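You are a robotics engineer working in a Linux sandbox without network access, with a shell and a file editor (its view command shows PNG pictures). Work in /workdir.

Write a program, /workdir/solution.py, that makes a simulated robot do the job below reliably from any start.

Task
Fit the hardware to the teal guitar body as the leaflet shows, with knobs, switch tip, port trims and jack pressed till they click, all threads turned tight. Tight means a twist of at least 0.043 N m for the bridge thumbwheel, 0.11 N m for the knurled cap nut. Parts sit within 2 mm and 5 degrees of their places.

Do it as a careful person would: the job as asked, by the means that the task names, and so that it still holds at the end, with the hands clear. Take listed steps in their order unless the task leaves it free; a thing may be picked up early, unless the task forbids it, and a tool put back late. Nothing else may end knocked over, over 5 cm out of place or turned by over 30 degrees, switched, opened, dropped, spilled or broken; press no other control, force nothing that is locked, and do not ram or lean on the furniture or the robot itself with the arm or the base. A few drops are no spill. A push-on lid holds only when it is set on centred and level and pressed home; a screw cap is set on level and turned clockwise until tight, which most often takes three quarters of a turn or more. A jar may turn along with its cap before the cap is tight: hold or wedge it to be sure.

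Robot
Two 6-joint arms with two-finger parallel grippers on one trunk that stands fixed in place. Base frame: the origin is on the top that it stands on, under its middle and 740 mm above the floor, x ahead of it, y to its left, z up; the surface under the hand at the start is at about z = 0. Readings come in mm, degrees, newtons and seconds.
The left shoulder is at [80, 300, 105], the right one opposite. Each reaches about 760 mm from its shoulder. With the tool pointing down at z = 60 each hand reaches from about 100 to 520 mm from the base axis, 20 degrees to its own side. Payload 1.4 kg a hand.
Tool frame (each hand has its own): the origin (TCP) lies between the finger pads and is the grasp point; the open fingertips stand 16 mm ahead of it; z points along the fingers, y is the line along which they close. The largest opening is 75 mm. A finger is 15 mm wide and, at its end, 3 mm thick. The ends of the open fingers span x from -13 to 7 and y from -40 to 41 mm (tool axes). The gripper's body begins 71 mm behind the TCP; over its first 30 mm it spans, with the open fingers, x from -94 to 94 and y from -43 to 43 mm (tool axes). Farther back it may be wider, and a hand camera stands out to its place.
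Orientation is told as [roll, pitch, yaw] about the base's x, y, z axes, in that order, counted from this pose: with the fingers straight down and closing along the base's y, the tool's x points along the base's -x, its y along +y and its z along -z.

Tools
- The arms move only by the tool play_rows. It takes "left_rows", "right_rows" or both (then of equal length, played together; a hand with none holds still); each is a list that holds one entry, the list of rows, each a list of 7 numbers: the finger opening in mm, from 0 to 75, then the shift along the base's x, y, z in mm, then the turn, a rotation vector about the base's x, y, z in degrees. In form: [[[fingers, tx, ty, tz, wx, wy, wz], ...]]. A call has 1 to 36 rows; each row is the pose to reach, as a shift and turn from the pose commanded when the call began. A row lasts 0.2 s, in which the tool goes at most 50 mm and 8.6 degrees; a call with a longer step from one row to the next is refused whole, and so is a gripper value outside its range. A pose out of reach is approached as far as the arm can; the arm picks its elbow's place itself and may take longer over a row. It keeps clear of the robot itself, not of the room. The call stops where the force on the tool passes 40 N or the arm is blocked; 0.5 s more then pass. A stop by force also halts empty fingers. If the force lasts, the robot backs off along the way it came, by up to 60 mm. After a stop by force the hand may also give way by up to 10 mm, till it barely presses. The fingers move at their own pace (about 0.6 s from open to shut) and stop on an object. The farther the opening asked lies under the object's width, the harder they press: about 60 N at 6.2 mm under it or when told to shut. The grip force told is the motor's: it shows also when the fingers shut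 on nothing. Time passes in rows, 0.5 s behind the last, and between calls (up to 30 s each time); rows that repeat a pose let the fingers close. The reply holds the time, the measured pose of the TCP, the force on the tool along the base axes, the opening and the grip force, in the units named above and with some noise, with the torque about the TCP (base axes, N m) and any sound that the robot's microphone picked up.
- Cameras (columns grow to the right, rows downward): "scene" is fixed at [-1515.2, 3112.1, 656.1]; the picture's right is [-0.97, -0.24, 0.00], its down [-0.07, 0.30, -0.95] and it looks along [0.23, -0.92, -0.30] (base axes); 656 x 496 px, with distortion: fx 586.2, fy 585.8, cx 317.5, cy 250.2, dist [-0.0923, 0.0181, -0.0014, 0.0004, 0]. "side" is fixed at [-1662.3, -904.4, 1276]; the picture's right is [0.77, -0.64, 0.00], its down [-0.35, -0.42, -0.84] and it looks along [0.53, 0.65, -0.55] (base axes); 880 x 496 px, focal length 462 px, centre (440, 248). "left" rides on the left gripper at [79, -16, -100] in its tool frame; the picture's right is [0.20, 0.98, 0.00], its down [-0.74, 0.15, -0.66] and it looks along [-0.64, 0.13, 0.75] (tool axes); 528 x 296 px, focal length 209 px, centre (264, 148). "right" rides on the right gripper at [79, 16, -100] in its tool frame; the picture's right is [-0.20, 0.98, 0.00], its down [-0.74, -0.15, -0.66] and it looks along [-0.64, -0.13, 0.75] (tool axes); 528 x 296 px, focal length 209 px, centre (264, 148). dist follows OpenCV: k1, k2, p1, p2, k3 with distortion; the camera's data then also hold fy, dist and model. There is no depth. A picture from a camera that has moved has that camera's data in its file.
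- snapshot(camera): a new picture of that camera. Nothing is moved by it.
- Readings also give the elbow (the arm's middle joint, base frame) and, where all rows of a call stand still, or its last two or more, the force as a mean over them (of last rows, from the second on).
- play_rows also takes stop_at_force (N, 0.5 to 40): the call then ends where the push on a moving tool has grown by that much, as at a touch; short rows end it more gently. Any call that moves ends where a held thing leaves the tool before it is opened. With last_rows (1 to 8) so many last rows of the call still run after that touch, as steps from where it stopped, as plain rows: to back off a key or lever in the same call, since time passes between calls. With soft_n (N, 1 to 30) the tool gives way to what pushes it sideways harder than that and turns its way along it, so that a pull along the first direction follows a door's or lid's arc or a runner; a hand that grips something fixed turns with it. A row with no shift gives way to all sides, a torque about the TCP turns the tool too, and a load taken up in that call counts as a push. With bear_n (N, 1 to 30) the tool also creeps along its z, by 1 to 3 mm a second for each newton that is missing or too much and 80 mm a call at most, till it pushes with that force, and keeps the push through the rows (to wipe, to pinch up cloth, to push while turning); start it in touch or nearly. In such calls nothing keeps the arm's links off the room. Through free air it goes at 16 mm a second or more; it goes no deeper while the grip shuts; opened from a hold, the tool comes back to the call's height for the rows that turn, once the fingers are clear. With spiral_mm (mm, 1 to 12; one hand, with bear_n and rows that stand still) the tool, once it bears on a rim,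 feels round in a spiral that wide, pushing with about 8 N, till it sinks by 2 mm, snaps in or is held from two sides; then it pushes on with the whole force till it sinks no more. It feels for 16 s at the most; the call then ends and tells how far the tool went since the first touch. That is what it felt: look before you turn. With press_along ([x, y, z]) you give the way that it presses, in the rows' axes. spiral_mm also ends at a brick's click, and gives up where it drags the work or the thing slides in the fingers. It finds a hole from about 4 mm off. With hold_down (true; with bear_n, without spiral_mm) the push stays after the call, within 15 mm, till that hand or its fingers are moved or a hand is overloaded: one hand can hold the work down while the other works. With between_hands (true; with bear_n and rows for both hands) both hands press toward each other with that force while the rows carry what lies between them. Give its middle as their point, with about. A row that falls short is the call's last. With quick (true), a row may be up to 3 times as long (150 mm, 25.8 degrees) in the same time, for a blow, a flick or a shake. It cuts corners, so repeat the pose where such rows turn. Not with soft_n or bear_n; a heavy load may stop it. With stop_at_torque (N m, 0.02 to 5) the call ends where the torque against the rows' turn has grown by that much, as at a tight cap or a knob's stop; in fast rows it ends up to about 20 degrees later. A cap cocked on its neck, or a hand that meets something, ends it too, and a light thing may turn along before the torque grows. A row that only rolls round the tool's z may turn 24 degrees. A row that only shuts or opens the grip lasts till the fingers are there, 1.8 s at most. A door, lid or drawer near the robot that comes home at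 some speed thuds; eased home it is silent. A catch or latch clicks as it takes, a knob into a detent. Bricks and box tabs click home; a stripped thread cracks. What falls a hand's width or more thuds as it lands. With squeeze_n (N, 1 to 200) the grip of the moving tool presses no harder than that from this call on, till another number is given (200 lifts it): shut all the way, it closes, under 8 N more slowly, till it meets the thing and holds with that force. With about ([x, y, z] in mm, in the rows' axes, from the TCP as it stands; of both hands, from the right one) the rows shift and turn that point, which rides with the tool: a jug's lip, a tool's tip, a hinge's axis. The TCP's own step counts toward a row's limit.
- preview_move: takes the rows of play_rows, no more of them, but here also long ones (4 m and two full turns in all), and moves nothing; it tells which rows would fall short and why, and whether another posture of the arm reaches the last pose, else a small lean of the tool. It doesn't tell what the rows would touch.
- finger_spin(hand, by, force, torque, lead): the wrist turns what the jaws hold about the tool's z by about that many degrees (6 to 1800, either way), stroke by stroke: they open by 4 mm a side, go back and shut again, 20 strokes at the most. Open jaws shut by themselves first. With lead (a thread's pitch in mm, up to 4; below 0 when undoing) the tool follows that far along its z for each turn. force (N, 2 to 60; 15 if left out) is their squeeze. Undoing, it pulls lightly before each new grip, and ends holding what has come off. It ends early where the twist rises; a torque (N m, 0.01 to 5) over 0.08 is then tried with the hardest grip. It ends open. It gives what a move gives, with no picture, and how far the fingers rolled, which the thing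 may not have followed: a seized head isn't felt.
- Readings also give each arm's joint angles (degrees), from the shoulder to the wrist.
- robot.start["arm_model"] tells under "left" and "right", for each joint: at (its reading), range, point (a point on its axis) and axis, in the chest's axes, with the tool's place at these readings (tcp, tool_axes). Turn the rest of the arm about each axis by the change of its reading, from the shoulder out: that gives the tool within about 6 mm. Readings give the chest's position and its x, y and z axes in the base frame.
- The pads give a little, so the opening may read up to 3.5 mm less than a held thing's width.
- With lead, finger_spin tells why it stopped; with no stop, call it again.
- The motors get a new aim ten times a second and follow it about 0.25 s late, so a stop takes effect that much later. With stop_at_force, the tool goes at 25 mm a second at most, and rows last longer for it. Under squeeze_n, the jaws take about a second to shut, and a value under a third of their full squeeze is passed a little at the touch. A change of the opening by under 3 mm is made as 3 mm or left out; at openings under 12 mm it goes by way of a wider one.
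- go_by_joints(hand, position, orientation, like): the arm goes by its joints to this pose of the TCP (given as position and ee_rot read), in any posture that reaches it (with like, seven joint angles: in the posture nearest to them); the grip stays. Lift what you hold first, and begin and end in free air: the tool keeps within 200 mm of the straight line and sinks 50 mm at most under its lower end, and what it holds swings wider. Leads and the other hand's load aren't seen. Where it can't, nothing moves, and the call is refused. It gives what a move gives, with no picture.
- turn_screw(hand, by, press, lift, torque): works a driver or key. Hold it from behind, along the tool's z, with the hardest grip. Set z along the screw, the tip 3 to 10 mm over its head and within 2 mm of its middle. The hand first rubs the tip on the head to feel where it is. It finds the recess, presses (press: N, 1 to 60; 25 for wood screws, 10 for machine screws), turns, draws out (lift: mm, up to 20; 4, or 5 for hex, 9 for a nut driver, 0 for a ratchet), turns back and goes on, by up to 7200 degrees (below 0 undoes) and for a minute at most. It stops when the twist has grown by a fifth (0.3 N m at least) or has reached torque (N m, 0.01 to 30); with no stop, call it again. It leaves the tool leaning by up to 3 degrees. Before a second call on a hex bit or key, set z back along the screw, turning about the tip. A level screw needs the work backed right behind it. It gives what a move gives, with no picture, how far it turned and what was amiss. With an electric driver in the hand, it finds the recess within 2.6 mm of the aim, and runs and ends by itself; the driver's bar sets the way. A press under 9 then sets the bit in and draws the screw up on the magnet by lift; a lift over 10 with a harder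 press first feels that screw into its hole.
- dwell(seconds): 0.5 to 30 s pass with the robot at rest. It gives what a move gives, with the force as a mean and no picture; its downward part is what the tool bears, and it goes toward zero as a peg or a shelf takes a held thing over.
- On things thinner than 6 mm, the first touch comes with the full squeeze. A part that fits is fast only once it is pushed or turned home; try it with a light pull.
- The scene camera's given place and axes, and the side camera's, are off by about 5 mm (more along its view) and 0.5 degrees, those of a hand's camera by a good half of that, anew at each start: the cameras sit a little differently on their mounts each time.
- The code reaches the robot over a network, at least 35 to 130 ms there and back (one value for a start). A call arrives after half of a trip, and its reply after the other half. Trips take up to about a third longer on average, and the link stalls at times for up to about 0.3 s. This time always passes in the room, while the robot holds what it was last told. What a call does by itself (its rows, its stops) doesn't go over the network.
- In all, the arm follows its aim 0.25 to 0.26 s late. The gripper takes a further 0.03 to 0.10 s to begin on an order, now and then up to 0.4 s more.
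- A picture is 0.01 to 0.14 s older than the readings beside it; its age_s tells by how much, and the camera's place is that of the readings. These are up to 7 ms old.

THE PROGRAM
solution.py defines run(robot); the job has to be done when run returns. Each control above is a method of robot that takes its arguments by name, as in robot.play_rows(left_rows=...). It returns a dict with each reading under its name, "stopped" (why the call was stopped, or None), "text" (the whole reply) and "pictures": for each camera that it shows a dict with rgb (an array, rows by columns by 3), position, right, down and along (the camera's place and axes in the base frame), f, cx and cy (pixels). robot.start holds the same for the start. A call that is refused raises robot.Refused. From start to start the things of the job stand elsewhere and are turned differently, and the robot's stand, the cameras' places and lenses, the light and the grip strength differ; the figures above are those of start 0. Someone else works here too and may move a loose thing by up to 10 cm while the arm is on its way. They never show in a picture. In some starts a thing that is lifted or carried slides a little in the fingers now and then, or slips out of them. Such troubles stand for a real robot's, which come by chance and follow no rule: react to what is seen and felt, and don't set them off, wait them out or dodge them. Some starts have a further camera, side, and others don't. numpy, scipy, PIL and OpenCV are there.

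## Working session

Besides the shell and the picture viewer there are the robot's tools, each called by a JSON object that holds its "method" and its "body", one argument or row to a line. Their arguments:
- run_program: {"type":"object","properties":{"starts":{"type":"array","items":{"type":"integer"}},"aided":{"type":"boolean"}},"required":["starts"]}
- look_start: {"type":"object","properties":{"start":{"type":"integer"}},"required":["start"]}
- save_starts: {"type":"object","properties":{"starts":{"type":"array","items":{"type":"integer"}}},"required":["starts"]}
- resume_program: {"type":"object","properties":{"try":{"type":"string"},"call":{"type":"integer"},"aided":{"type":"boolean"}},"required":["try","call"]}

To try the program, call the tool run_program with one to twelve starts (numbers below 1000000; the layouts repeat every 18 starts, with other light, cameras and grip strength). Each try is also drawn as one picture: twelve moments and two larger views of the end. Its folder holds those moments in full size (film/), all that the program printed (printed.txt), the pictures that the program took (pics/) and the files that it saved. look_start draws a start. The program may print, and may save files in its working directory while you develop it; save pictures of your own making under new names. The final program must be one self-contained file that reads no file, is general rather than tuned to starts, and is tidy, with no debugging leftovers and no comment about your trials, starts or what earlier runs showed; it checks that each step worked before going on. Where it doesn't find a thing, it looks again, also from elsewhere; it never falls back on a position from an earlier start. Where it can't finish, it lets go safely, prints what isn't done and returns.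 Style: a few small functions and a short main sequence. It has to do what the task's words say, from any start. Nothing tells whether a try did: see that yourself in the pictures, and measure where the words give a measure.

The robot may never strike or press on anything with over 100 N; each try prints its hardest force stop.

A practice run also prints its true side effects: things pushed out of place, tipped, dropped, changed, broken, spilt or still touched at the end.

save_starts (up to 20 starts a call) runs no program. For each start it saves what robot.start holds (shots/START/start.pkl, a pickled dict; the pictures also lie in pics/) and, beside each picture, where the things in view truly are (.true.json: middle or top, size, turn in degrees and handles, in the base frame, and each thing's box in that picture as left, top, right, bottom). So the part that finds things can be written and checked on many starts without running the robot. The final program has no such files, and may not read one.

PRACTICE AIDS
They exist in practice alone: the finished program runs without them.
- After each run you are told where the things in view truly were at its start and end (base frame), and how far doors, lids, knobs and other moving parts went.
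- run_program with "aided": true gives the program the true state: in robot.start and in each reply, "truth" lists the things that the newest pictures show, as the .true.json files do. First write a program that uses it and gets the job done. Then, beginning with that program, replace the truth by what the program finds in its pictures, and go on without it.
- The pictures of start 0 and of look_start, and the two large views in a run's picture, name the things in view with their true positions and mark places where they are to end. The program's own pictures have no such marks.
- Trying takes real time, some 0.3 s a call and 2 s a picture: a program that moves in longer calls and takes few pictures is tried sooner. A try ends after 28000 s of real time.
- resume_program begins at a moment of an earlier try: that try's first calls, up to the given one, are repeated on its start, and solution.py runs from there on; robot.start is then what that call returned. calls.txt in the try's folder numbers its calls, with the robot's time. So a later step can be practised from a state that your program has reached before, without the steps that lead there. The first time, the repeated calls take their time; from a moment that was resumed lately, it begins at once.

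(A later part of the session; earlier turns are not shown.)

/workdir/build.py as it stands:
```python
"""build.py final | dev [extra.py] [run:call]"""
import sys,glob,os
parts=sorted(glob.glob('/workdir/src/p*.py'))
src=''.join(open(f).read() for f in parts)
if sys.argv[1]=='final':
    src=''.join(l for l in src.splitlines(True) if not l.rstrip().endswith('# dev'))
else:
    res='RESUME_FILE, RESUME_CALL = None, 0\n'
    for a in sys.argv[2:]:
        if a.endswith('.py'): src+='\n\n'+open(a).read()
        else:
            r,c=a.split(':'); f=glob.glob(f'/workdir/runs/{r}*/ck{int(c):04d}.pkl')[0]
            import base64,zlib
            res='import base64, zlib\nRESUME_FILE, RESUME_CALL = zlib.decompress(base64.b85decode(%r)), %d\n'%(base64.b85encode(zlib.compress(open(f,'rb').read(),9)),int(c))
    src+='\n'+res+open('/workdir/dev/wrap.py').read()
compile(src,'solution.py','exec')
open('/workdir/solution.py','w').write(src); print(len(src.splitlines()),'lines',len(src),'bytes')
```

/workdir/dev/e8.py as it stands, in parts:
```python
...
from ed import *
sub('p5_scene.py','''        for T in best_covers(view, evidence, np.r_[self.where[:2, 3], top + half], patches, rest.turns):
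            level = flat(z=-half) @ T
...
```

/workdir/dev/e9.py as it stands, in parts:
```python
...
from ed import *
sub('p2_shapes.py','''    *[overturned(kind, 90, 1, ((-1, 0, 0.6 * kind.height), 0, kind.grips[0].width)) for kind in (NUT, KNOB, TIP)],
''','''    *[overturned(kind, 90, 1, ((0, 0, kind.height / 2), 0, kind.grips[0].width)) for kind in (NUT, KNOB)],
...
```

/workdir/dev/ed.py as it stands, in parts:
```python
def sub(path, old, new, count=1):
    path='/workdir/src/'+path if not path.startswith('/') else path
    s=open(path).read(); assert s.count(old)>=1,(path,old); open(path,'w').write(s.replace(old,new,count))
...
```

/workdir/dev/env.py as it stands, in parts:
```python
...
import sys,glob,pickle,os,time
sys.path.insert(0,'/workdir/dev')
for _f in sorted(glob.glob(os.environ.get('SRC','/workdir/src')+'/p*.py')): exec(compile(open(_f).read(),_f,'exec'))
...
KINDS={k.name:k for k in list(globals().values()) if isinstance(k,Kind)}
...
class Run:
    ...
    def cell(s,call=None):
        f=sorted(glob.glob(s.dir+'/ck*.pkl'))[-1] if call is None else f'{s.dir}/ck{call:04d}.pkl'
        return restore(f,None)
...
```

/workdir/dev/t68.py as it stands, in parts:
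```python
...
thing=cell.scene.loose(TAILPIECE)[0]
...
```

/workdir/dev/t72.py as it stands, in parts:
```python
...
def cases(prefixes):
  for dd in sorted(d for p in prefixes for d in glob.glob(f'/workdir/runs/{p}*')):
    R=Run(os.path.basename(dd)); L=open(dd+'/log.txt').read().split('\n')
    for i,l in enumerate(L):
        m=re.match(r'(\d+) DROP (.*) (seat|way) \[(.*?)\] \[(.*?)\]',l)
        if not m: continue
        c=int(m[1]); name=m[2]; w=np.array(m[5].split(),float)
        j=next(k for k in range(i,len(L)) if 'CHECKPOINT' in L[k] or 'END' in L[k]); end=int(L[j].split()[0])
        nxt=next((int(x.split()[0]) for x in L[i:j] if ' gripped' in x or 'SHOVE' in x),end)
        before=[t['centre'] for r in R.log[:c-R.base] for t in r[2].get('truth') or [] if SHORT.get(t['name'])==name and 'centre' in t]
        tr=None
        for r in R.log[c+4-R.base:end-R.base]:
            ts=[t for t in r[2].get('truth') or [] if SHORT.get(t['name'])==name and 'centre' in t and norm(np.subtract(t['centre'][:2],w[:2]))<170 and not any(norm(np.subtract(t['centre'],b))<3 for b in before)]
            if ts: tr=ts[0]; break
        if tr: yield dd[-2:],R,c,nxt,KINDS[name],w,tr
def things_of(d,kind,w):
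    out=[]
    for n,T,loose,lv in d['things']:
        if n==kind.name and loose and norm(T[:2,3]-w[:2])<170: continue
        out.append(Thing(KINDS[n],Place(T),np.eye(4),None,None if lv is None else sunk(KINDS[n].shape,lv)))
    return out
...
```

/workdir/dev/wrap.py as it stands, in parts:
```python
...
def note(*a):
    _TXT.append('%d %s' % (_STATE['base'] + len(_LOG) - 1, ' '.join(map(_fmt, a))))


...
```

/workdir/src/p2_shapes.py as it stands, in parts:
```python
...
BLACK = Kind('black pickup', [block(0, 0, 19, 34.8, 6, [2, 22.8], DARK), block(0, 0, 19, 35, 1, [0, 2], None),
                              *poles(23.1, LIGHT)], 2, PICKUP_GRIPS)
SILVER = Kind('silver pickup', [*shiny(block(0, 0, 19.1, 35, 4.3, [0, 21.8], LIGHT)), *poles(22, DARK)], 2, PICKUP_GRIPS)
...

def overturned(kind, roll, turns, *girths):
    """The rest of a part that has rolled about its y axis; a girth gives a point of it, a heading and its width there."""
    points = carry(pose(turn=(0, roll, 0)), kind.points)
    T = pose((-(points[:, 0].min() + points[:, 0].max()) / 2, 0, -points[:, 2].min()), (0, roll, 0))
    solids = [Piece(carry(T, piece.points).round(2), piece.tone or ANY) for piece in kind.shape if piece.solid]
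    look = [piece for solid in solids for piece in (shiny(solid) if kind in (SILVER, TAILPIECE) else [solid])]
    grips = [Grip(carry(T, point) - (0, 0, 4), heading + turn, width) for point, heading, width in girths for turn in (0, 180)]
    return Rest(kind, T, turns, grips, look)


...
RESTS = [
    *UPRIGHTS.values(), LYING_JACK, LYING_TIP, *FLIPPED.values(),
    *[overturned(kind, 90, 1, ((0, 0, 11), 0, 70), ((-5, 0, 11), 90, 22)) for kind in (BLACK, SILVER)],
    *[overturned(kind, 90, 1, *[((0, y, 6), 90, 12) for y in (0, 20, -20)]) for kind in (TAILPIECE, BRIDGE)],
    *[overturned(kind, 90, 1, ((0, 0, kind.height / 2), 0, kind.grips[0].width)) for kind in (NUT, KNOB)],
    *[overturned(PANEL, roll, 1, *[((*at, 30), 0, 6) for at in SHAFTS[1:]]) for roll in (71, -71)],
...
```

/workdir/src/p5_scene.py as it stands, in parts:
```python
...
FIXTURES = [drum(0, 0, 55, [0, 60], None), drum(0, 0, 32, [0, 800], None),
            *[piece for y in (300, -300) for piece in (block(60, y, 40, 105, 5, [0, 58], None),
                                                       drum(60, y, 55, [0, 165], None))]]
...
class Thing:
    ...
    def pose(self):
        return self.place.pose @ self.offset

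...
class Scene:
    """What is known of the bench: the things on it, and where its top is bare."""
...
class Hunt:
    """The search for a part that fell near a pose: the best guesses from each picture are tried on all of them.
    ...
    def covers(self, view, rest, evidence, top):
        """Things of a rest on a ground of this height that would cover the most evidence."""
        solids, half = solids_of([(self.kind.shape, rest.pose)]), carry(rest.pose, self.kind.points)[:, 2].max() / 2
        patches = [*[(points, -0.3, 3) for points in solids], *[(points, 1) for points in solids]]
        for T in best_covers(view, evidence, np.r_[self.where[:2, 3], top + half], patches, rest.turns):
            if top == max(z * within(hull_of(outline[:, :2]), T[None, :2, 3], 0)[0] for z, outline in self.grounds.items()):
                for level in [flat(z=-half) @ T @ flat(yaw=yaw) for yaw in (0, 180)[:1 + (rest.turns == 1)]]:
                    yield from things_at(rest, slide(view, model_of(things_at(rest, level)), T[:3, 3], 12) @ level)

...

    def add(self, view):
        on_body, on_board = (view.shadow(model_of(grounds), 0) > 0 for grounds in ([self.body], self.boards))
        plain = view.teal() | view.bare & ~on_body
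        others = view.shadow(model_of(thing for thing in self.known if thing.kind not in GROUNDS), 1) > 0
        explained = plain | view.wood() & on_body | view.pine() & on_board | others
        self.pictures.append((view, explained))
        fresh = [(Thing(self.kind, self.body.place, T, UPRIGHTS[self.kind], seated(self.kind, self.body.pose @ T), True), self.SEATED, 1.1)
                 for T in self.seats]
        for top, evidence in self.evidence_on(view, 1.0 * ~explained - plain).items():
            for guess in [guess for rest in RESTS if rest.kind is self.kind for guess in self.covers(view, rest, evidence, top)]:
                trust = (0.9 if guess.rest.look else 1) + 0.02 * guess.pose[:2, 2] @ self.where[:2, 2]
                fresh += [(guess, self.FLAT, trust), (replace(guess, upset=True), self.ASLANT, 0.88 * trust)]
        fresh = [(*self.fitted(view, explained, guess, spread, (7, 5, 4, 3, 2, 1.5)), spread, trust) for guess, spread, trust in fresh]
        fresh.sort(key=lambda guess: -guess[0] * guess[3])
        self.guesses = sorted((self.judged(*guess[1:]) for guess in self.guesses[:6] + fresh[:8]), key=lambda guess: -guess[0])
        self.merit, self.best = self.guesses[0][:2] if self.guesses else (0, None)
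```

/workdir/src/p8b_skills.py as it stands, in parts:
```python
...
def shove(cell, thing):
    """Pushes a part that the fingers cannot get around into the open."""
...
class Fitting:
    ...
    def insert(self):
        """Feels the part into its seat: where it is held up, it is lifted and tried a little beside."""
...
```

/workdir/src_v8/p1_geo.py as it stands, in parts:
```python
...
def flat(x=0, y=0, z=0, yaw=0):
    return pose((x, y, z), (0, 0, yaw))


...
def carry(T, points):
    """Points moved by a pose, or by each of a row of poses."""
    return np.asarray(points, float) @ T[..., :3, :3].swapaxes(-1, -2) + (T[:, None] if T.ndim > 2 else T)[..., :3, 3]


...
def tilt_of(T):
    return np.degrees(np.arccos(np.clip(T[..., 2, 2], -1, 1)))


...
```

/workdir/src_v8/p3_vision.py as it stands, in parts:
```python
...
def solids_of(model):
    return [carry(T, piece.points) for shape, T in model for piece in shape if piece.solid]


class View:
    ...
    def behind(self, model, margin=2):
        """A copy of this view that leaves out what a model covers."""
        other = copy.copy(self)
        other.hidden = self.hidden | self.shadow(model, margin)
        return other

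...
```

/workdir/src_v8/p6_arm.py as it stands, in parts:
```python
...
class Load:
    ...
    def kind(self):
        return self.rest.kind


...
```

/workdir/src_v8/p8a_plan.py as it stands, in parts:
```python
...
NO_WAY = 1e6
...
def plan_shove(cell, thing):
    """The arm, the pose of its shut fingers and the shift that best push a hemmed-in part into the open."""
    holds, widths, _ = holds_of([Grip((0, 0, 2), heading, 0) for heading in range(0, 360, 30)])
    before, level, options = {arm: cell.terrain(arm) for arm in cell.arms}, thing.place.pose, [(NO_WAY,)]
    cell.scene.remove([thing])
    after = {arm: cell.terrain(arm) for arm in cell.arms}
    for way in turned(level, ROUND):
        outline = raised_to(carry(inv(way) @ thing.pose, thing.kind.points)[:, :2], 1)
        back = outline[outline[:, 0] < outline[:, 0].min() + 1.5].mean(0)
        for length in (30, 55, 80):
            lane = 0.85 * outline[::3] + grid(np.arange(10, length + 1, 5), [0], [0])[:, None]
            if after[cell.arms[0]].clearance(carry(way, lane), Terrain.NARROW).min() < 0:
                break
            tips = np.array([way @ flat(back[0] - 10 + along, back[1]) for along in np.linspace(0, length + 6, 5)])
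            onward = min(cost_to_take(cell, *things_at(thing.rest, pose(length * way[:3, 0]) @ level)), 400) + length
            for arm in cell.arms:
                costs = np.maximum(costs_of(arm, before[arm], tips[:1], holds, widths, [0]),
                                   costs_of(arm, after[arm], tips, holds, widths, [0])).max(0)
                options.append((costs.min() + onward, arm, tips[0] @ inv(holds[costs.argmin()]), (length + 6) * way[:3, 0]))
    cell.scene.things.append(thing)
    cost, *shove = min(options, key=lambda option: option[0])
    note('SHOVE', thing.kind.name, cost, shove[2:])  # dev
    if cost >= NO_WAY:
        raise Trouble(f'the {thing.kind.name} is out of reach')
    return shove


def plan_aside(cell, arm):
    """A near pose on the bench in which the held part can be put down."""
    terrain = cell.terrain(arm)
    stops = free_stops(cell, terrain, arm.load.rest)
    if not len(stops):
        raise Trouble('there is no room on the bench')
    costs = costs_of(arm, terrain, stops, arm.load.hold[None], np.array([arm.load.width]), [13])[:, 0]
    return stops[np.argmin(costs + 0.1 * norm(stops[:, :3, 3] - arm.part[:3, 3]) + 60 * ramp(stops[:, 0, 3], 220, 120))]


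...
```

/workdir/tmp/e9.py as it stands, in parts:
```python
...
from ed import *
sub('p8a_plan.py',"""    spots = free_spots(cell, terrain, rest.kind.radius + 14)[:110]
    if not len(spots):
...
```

```bash
cd /workdir; cat > /tmp/e.py <<'E'
import sys; sys.path.insert(0,'dev')
from ed import *
sub('p2_shapes.py','''def overturned(kind, roll, turns, *girths):
    """The rest of a part that has rolled about its y axis; a girth gives a point of it, a heading and its width there."""
    points = carry(pose(turn=(0, roll, 0)), kind.points)
    T = pose((-(points[:, 0].min() + points[:, 0].max()) / 2, 0, -points[:, 2].min()), (0, roll, 0))
''','''def overturned(kind, roll, turns, *girths, axis=(0, 1, 0)):
    """The rest of a part that has rolled about an axis; a girth gives a point of it, a heading and its width there."""
    T = pose(turn=np.multiply(roll, axis))
    points = carry(T, kind.points)
    T[:3, 3] = *-(points.min(0) + points.max(0))[:2] / 2, -points[:, 2].min()
''')
sub('p2_shapes.py','''    *[overturned(kind, 90, 1, *[((0, y, 6), 90, 12)''','''    *[overturned(kind, 90, 1, ((0, 10, 11), 90, 38), axis=(1, 0, 0)) for kind in (BLACK, SILVER)],
    *[overturned(kind, 90, 1, *[((0, y, 6), 90, 12)''')
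sub('p5_scene.py','''        solids, half = solids_of([(self.kind.shape, rest.pose)]), carry(rest.pose, self.kind.points)[:, 2].max() / 2
''','''        solids = solids_of([(self.kind.shape, rest.pose)])
        height = np.vstack(solids)[:, 2].max() / (1 if self.kind is SILVER else 2)   # of what stands out most
''')
sub('p5_scene.py','top + half]','top + height]')
sub('p5_scene.py','flat(z=-half) @ T','flat(z=-height) @ T')
sub('p5_scene.py','''    def add(self, view):
        on_body''','''    def add(self, view):
        view = view.behind([(FIXTURES, np.eye(4))], 1)
        on_body''')
sub('p8a_plan.py','''    cell.scene.things.append(thing)
    cost, *shove = min(options, key=lambda option: option[0])
    note('SHOVE', thing.kind.name, cost, shove[2:])  # dev
    if cost >= NO_WAY:
''','''    cost, *shove = min(options, key=lambda option: option[0])
    cell.scene.things += [thing] * (cost < NO_WAY or not thing.upset)   # else it may have been mistaken
    note('SHOVE', thing.kind.name, cost, shove[2:])  # dev
    if cost >= NO_WAY:
''')
E
python3 /tmp/e.py
cat > dev/t90.py <<'E'
import sys; sys.path.insert(0,'/workdir/dev')
from env import *
from t72 import things_of,seats_of
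import re
for dd in sorted(glob.glob('/workdir/runs/035*'))[int(sys.argv[1])::2]:
    R=Run(os.path.basename(dd)); L=open(dd+'/log.txt').read().split('\n')
    for i,l in enumerate(L):
        m=re.match(r'(\d+) DROP (.*pickup) \S+ \[(.*?)\]',l)
        if not m: continue
        p=next((k for k in range(i,len(L)) if ' put down' in L[k] or 'Mishap' in L[k]),None)
        if p is None or 'Mishap' in L[p]: continue
        h=next((k for k in range(p,len(L)) if ' TRUTH' in L[k]),None)
        if h is None: continue
        c0,c1=int(L[p].split()[0]),int(L[h].split()[0]); kind=KINDS[m[2]]; w=np.array(m[3].split(),float); H=None; n=0; t0=time.time()
        for d in [d for d in R.dumps if c0<d['call']<=c1 and not d['load']][-9:]:
            if not H: sc=Scene([]); sc.things=things_of(d,kind,w); H=Hunt(sc,kind,flat(*w),[])
            H.add(R.view(d)); n+=1
            if H.merit>0.6: break
        f=H.best; print(dd[-3:],kind.name,n,'m%.2f'%H.merit,carry(f.pose,(0,0,11)).round(),'tilt',tilt_of(f.pose).round(),'rest',RESTS.index(f.rest),L[h].split('pickup')[1],'%.0fs'%(time.time()-t0),flush=True)
E
export OMP_NUM_THREADS=1 OPENBLAS_NUM_THREADS=1; (timeout 200 python3 dev/t90.py 0 > tmp/a0.txt 2>&1 &  timeout 200 python3 dev/t90.py 1 > tmp/a1.txt 2>&1; wait); cat tmp/a0.txt tmp/a1.txt
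```

```text
126 silver pickup 9 m0.58 [ 196. -679.   35.] tilt 90.0 rest 24  (((197.0 -680.0 35.0) 90 -89.0)) 13s
128 black pickup 3 m0.76 [ 243. -522.   12.] tilt 180.0 rest 16  (((234.0 -524.0 12.0) 180 68.0)) 6s
130 silver pickup 9 m0.56 [328. -98.  35.] tilt 90.0 rest 24  (((333.0 -97.0 35.0) 90 76.0)) 18s
132 silver pickup 5 m0.62 [168.  14.  35.] tilt 90.0 rest 24  (((177.0 16.0 35.0) 90 -179.0)) 8s
134 silver pickup 3 m0.76 [ 257. -475.   42.] tilt 90.0 rest 24  (((254.0 -481.0 35.0) 90 139.0)) 5s
134 black pickup 4 m0.79 [ 335. -530.   35.] tilt 90.0 rest 23  (((329.0 -531.0 35.0) 90 -116.0)) 11s
136 silver pickup 5 m0.61 [ 183. -610.   35.] tilt 90.0 rest 24  (((176.0 -614.0 35.0) 90 -90.0)) 6s
127 silver pickup 9 m0.69 [ 189. -655.   35.] tilt 90.0 rest 24  (((192.0 -654.0 35.0) 90 120.0)) 14s
129 silver pickup 3 m0.63 [  91. -521.   45.] tilt 98.0 rest 24  (((74.0 -510.0 35.0) 90 -60.0)) 3s
129 black pickup 3 m0.84 [ 120. -647.   11.] tilt 0.0 rest 1  (((114.0 -646.0 12.0) 0 -131.0)) 6s
131 silver pickup 4 m0.72 [ 296. -338.   35.] tilt 90.0 rest 24  (((311.0 -340.0 35.0) 90 143.0)) 5s
135 silver pickup 6 m0.68 [145. 625.  35.] tilt 90.0 rest 24  (((145.0 626.0 35.0) 90 -120.0)) 7s
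135 black pickup 3 m0.65 [157. 705.  35.] tilt 90.0 rest 23  (((158.0 708.0 35.0) 90 89.0)) 4s
137 silver pickup 3 m0.88 [ 82. 140.  11.] tilt 180.0 rest 17  (((79.0 140.0 12.0) 0 -118.0)) 4s
137 black pickup 3 m0.69 [119. 127.  35.] tilt 90.0 rest 23  (((116.0 126.0 35.0) 90 85.0)) 4s
```

```bash
cd /workdir && ls && ls dev && cat dev/x9.py && wc -l src/*.py
```

```text
build.py
dev
final_v8.py
pics
runs
shots
solution.py
src
src_t
src_v2
src_v3
src_v4
src_v5
src_v6
src_v7
src_v8
start0
tmp
ba0.py
ba1.py
ba2.py
ba3.py
bias.py
crops.py
drops.py
dry.py
e1.py
e2.py
e3.py
e4.py
e5.py
e6.py
e7.py
e8.py
e9.py
ed.py
env.py
ev.py
he.py
kin0.py
lab.py
layouts.py
lg.py
mc.py
o2.py
ov.py
p1_geo.py
p2_vision.py
p3_shapes.py
p4_gauge.py
plan18.py
pv.py
rp.py
rw.py
sfit.py
shapefit.py
slips.py
st.py
t1.py
t10.py
t11.py
t12.py
t13.py
t14.py
t15.py
t16.py
t17.py
t18.py
t19.py
t2.py
t20.py
t21.py
t22.py
t23.py
t24.py
t25.py
t26.py
t27.py
t28.py
t29.py
t3.py
t30.py
t31.py
t32.py
t33.py
t34.py
t35.py
t36.py
t37.py
t38.py
t39.py
t4.py
t40.py
t41.py
t42.py
t43.py
t44.py
t45.py
t46.py
t5.py
t50.py
t51.py
t52.py
t53.py
t54.py
t55.py
t56.py
t57.py
t58.py
t59.py
t6.py
t60.py
t61.py
t62.py
t63.py
t64.py
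t65.py
t66.py
t67.py
t68.py
t69.py
t7.py
t70.py
t71.py
t72.py
t73.py
t74.py
t75.py
t76.py
t77.py
t78.py
t79.py
t8.py
t80.py
t9.py
t90.py
t_ba.py
t_ba2.py
t_body.py
t_cal.py
t_cal2.py
t_fing.py
t_fing2.py
t_fingers.py
t_parts0.py
t_parts1.py
t_parts2.py
t_parts3.py
t_parts4.py
t_parts5.py
tm.py
tr.py
util.py
v.py
wh.py
wrap.py
x1.py
x2.py
x3.py
x4.py
x5.py
x6.py
x7.py
x8.py
x9.py
z.py
import random as _rnd
_DONE, _R = set(), _rnd.Random()
def _plan_upset(cell, thing, want):
    """The move that takes an upset part to just above a free spot, turned as near upright as the hand can."""
    angles = grid(range(0, 360, 30), (-61, -50, -35, -20, 0, 20, 35, 45, 55, 61), (-55, -42, 0, 42, 55))
    turns, heights, plans = np.array([aimed((0, 0, 0), *three) for three in angles]), np.array([17, 23, 29, 36, 44, 54]), []
    for arm in cell.arms:
        terrain = cell.terrain(arm, thing)
        takes, spots = plans_to_take(arm, terrain, thing), free_spots(cell, terrain, thing.kind.radius + 20)
        spots = spots[np.argsort(abs(norm(spots - arm.gauge.shoulder[:3, 3]) - 370) + 0.5 * abs(spots[:, 0] - 300))[:24:3]]
        tools = np.array([[flat(*spot[:2], z) @ turns for z in heights] for spot in spots]).reshape(-1, 4, 4)
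        for width in {plan.load.width for plan in takes if len(spots)}:
            costs = costs_of(arm, terrain, tools, np.eye(4)[None], np.array([width]), [13]).reshape(len(spots), len(heights), -1)
            for plan in [plan for plan in takes if plan.load.width == width]:
                parts = turns @ plan.load.hold
                drops = heights[:, None] + carry(parts, thing.kind.points)[..., 2].min(1)
                total = costs + 8 * abs(tilt_of(parts) - want) + 0 * abs(angles[:, 2]) + 10 * abs(drops - 6) + NO_WAY * (drops < -1)
                plans.append(plan.to(tools[[total.argmin()]] @ plan.load.hold, total.min(keepdims=True), False))
    if not plans:
        raise Trouble('there is no room on the bench')
    return min(plans, key=lambda plan: plan.cost)



def _truth(tag, kind):
    names = {'bridge': 'gold bridge'}
    for n, k, r in _LOG[::-1][:30]:
        ts = [t for t in r.get('truth') or [] if names.get(kind.name, kind.name) in t['name'] and 'centre' in t]
        if ts: return note('TRUTH', tag, kind.name, [(t['centre'], t.get('tilt'), t.get('yaw')) for t in ts])


_carry = carry_out


def carry_out(cell, plan, seat, host):
    if seat in _DONE: return _carry(cell, plan, seat, host)
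    _DONE.add(seat)
    up = _plan_upset(cell, plan.thing, _R.choice([90, 115, 115]))
    if up.cost >= NO_WAY: return _carry(cell, plan, seat, host)
    note('DROP', seat.kind.name, tilt_of(up.target), up.target[:3, 3])
    cell.fallen.add(seat.kind)
    cell.fallen.discard(seat.kind)
    pick(cell, up)
    put_down(cell, up.arm, up.target)
    cell.fallen.add(seat.kind)
    return flat(*up.target[:3, 3])


_hunt = Cell.hunt


def _hunted(self, kind, around, seats):
    _hunt(self, kind, around, seats)
    _truth('after', kind)


Cell.hunt = _hunted
_play = Arm.play


def _capped(self, *a, **k):
    if len(_LOG) > 470: raise KeyError('call cap')
    return _play(self, *a, **k)


Arm.play = _capped


def trial(robot):
    cell = Cell(robot)
    cell.survey()
    _R.seed(round(float(cell.body.pose[1, 3]), 3))
    for kind in (SILVER, _R.choice([BLACK, TAILPIECE])):
        seat = [s for s in SEATS if s.kind is kind][0]
        try:
            if not fit_part(cell, seat): print('unconfirmed', seat.kind.name)
        except Trouble as t:
            print('FAILED', t)
            for arm in cell.arms: free_hand(cell, arm)
        note('DONE', kind.name)
   144 src/p1_geo.py
   217 src/p2_shapes.py
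   255 src/p3_vision.py
   145 src/p4_gauge.py
   408 src/p5_scene.py
   288 src/p6_arm.py
   174 src/p7_cell.py
   247 src/p8a_plan.py
   596 src/p8b_skills.py
    37 src/p9_main.py
  2511 total
```

```bash
cd /workdir && python3 build.py final && cp solution.py final_v9.py && cp -r src src_v9 && wc solution.py && grep -n "note(\|dump(\|# dev\|_LOG\|open(\|truth" solution.py; python3 - <<'E'
import ast,builtins,sys
src=open('solution.py').read()
t=ast.parse(src)
defs=set();uses=set()
for n in ast.walk(t):
    if isinstance(n,(ast.FunctionDef,ast.ClassDef)): defs.add(n.name)
    elif isinstance(n,ast.Name):
        (defs if isinstance(n.ctx,ast.Store) else uses).add(n.id)
    elif isinstance(n,ast.arg): defs.add(n.arg)
    elif isinstance(n,ast.alias): defs.add((n.asname or n.name).split('.')[0])
    elif isinstance(n,ast.ExceptHandler) and n.name: defs.add(n.name)
    elif isinstance(n,ast.Attribute): uses.add('.'+n.attr)
print('undefined',[u for u in uses if not u.startswith('.') and u not in defs and not hasattr(builtins,u)])
print('unused',[d for d in defs if d not in uses and '.'+d not in uses])
E
python3 -c "import solution; print('ok')"; diff final_v8.py solution.py
```

```text
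2474 lines 122873 bytes
  2474  15138 122873 solution.py
undefined []
unused ['_', '__post_init__', '__init__']
ok
184c184,185
<     return [Piece(piece.points[piece.points[:, 2] == piece.points[:, 2].max()], piece.tone, False), Piece(piece.points, None)]
---
>     top = piece.points[piece.points[:, 2] > piece.points[:, 2].max() - 1]
>     return [Piece(top, piece.tone, False), Piece(piece.points, None)]
300,303c301,305
< def overturned(kind, roll, turns, *girths):
<     """The rest of a part that has rolled about its y axis; a girth gives a point of it, a heading and its width there."""
<     points = carry(pose(turn=(0, roll, 0)), kind.points)
<     T = pose((-(points[:, 0].min() + points[:, 0].max()) / 2, 0, -points[:, 2].min()), (0, roll, 0))
---
> def overturned(kind, roll, turns, *girths, axis=(0, 1, 0)):
>     """The rest of a part that has rolled about an axis; a girth gives a point of it, a heading and its width there."""
>     T = pose(turn=np.multiply(roll, axis))
>     points = carry(T, kind.points)
>     T[:3, 3] = *-(points.min(0) + points.max(0))[:2] / 2, -points[:, 2].min()
321a324
>     *[overturned(kind, 90, 1, ((0, 10, 11), 90, 38), axis=(1, 0, 0)) for kind in (BLACK, SILVER)],
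1092a1096
>     Of two sides that look alike, it more likely fell to the one that the pose leans to.
1105c1109,1110
<         solids, half = solids_of([(self.kind.shape, rest.pose)]), carry(rest.pose, self.kind.points)[:, 2].max() / 2
---
>         solids = solids_of([(self.kind.shape, rest.pose)])
>         height = np.vstack(solids)[:, 2].max() / (1 if self.kind is SILVER else 2)   # of what stands out most
1107c1112
<         for T in best_covers(view, evidence, np.r_[self.where[:2, 3], top + half], patches, rest.turns):
---
>         for T in best_covers(view, evidence, np.r_[self.where[:2, 3], top + height], patches, rest.turns):
1109c1114
<                 for level in [flat(z=-half) @ T @ flat(yaw=yaw) for yaw in (0, 180)[:1 + (rest.turns == 1)]]:
---
>                 for level in [flat(z=-height) @ T @ flat(yaw=yaw) for yaw in (0, 180)[:1 + (rest.turns == 1)]]:
1141a1147
>         view = view.behind([(FIXTURES, np.eye(4))], 1)
1151c1157
<                 trust = 0.9 if guess.rest.look else 1
---
>                 trust = (0.9 if guess.rest.look else 1) + 0.02 * guess.pose[:2, 2] @ self.where[:2, 2]
1809d1814
<     cell.scene.things.append(thing)
1810a1816
>     cell.scene.things += [thing] * (cost < NO_WAY or not thing.upset)   # else it may have been mistaken
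1976,1977c1982,1987
<     arm.check(arm.reach(thing.pose @ stance, 5))
<     arm.settle(thing.pose @ stance, 1, 2)
---
>     try:
>         arm.check(arm.reach(thing.pose @ stance, 5))
>         arm.settle(thing.pose @ stance, 1, 2)
>     except Trouble:
>         arm.shunned.append(arm.joints)
>         raise
```

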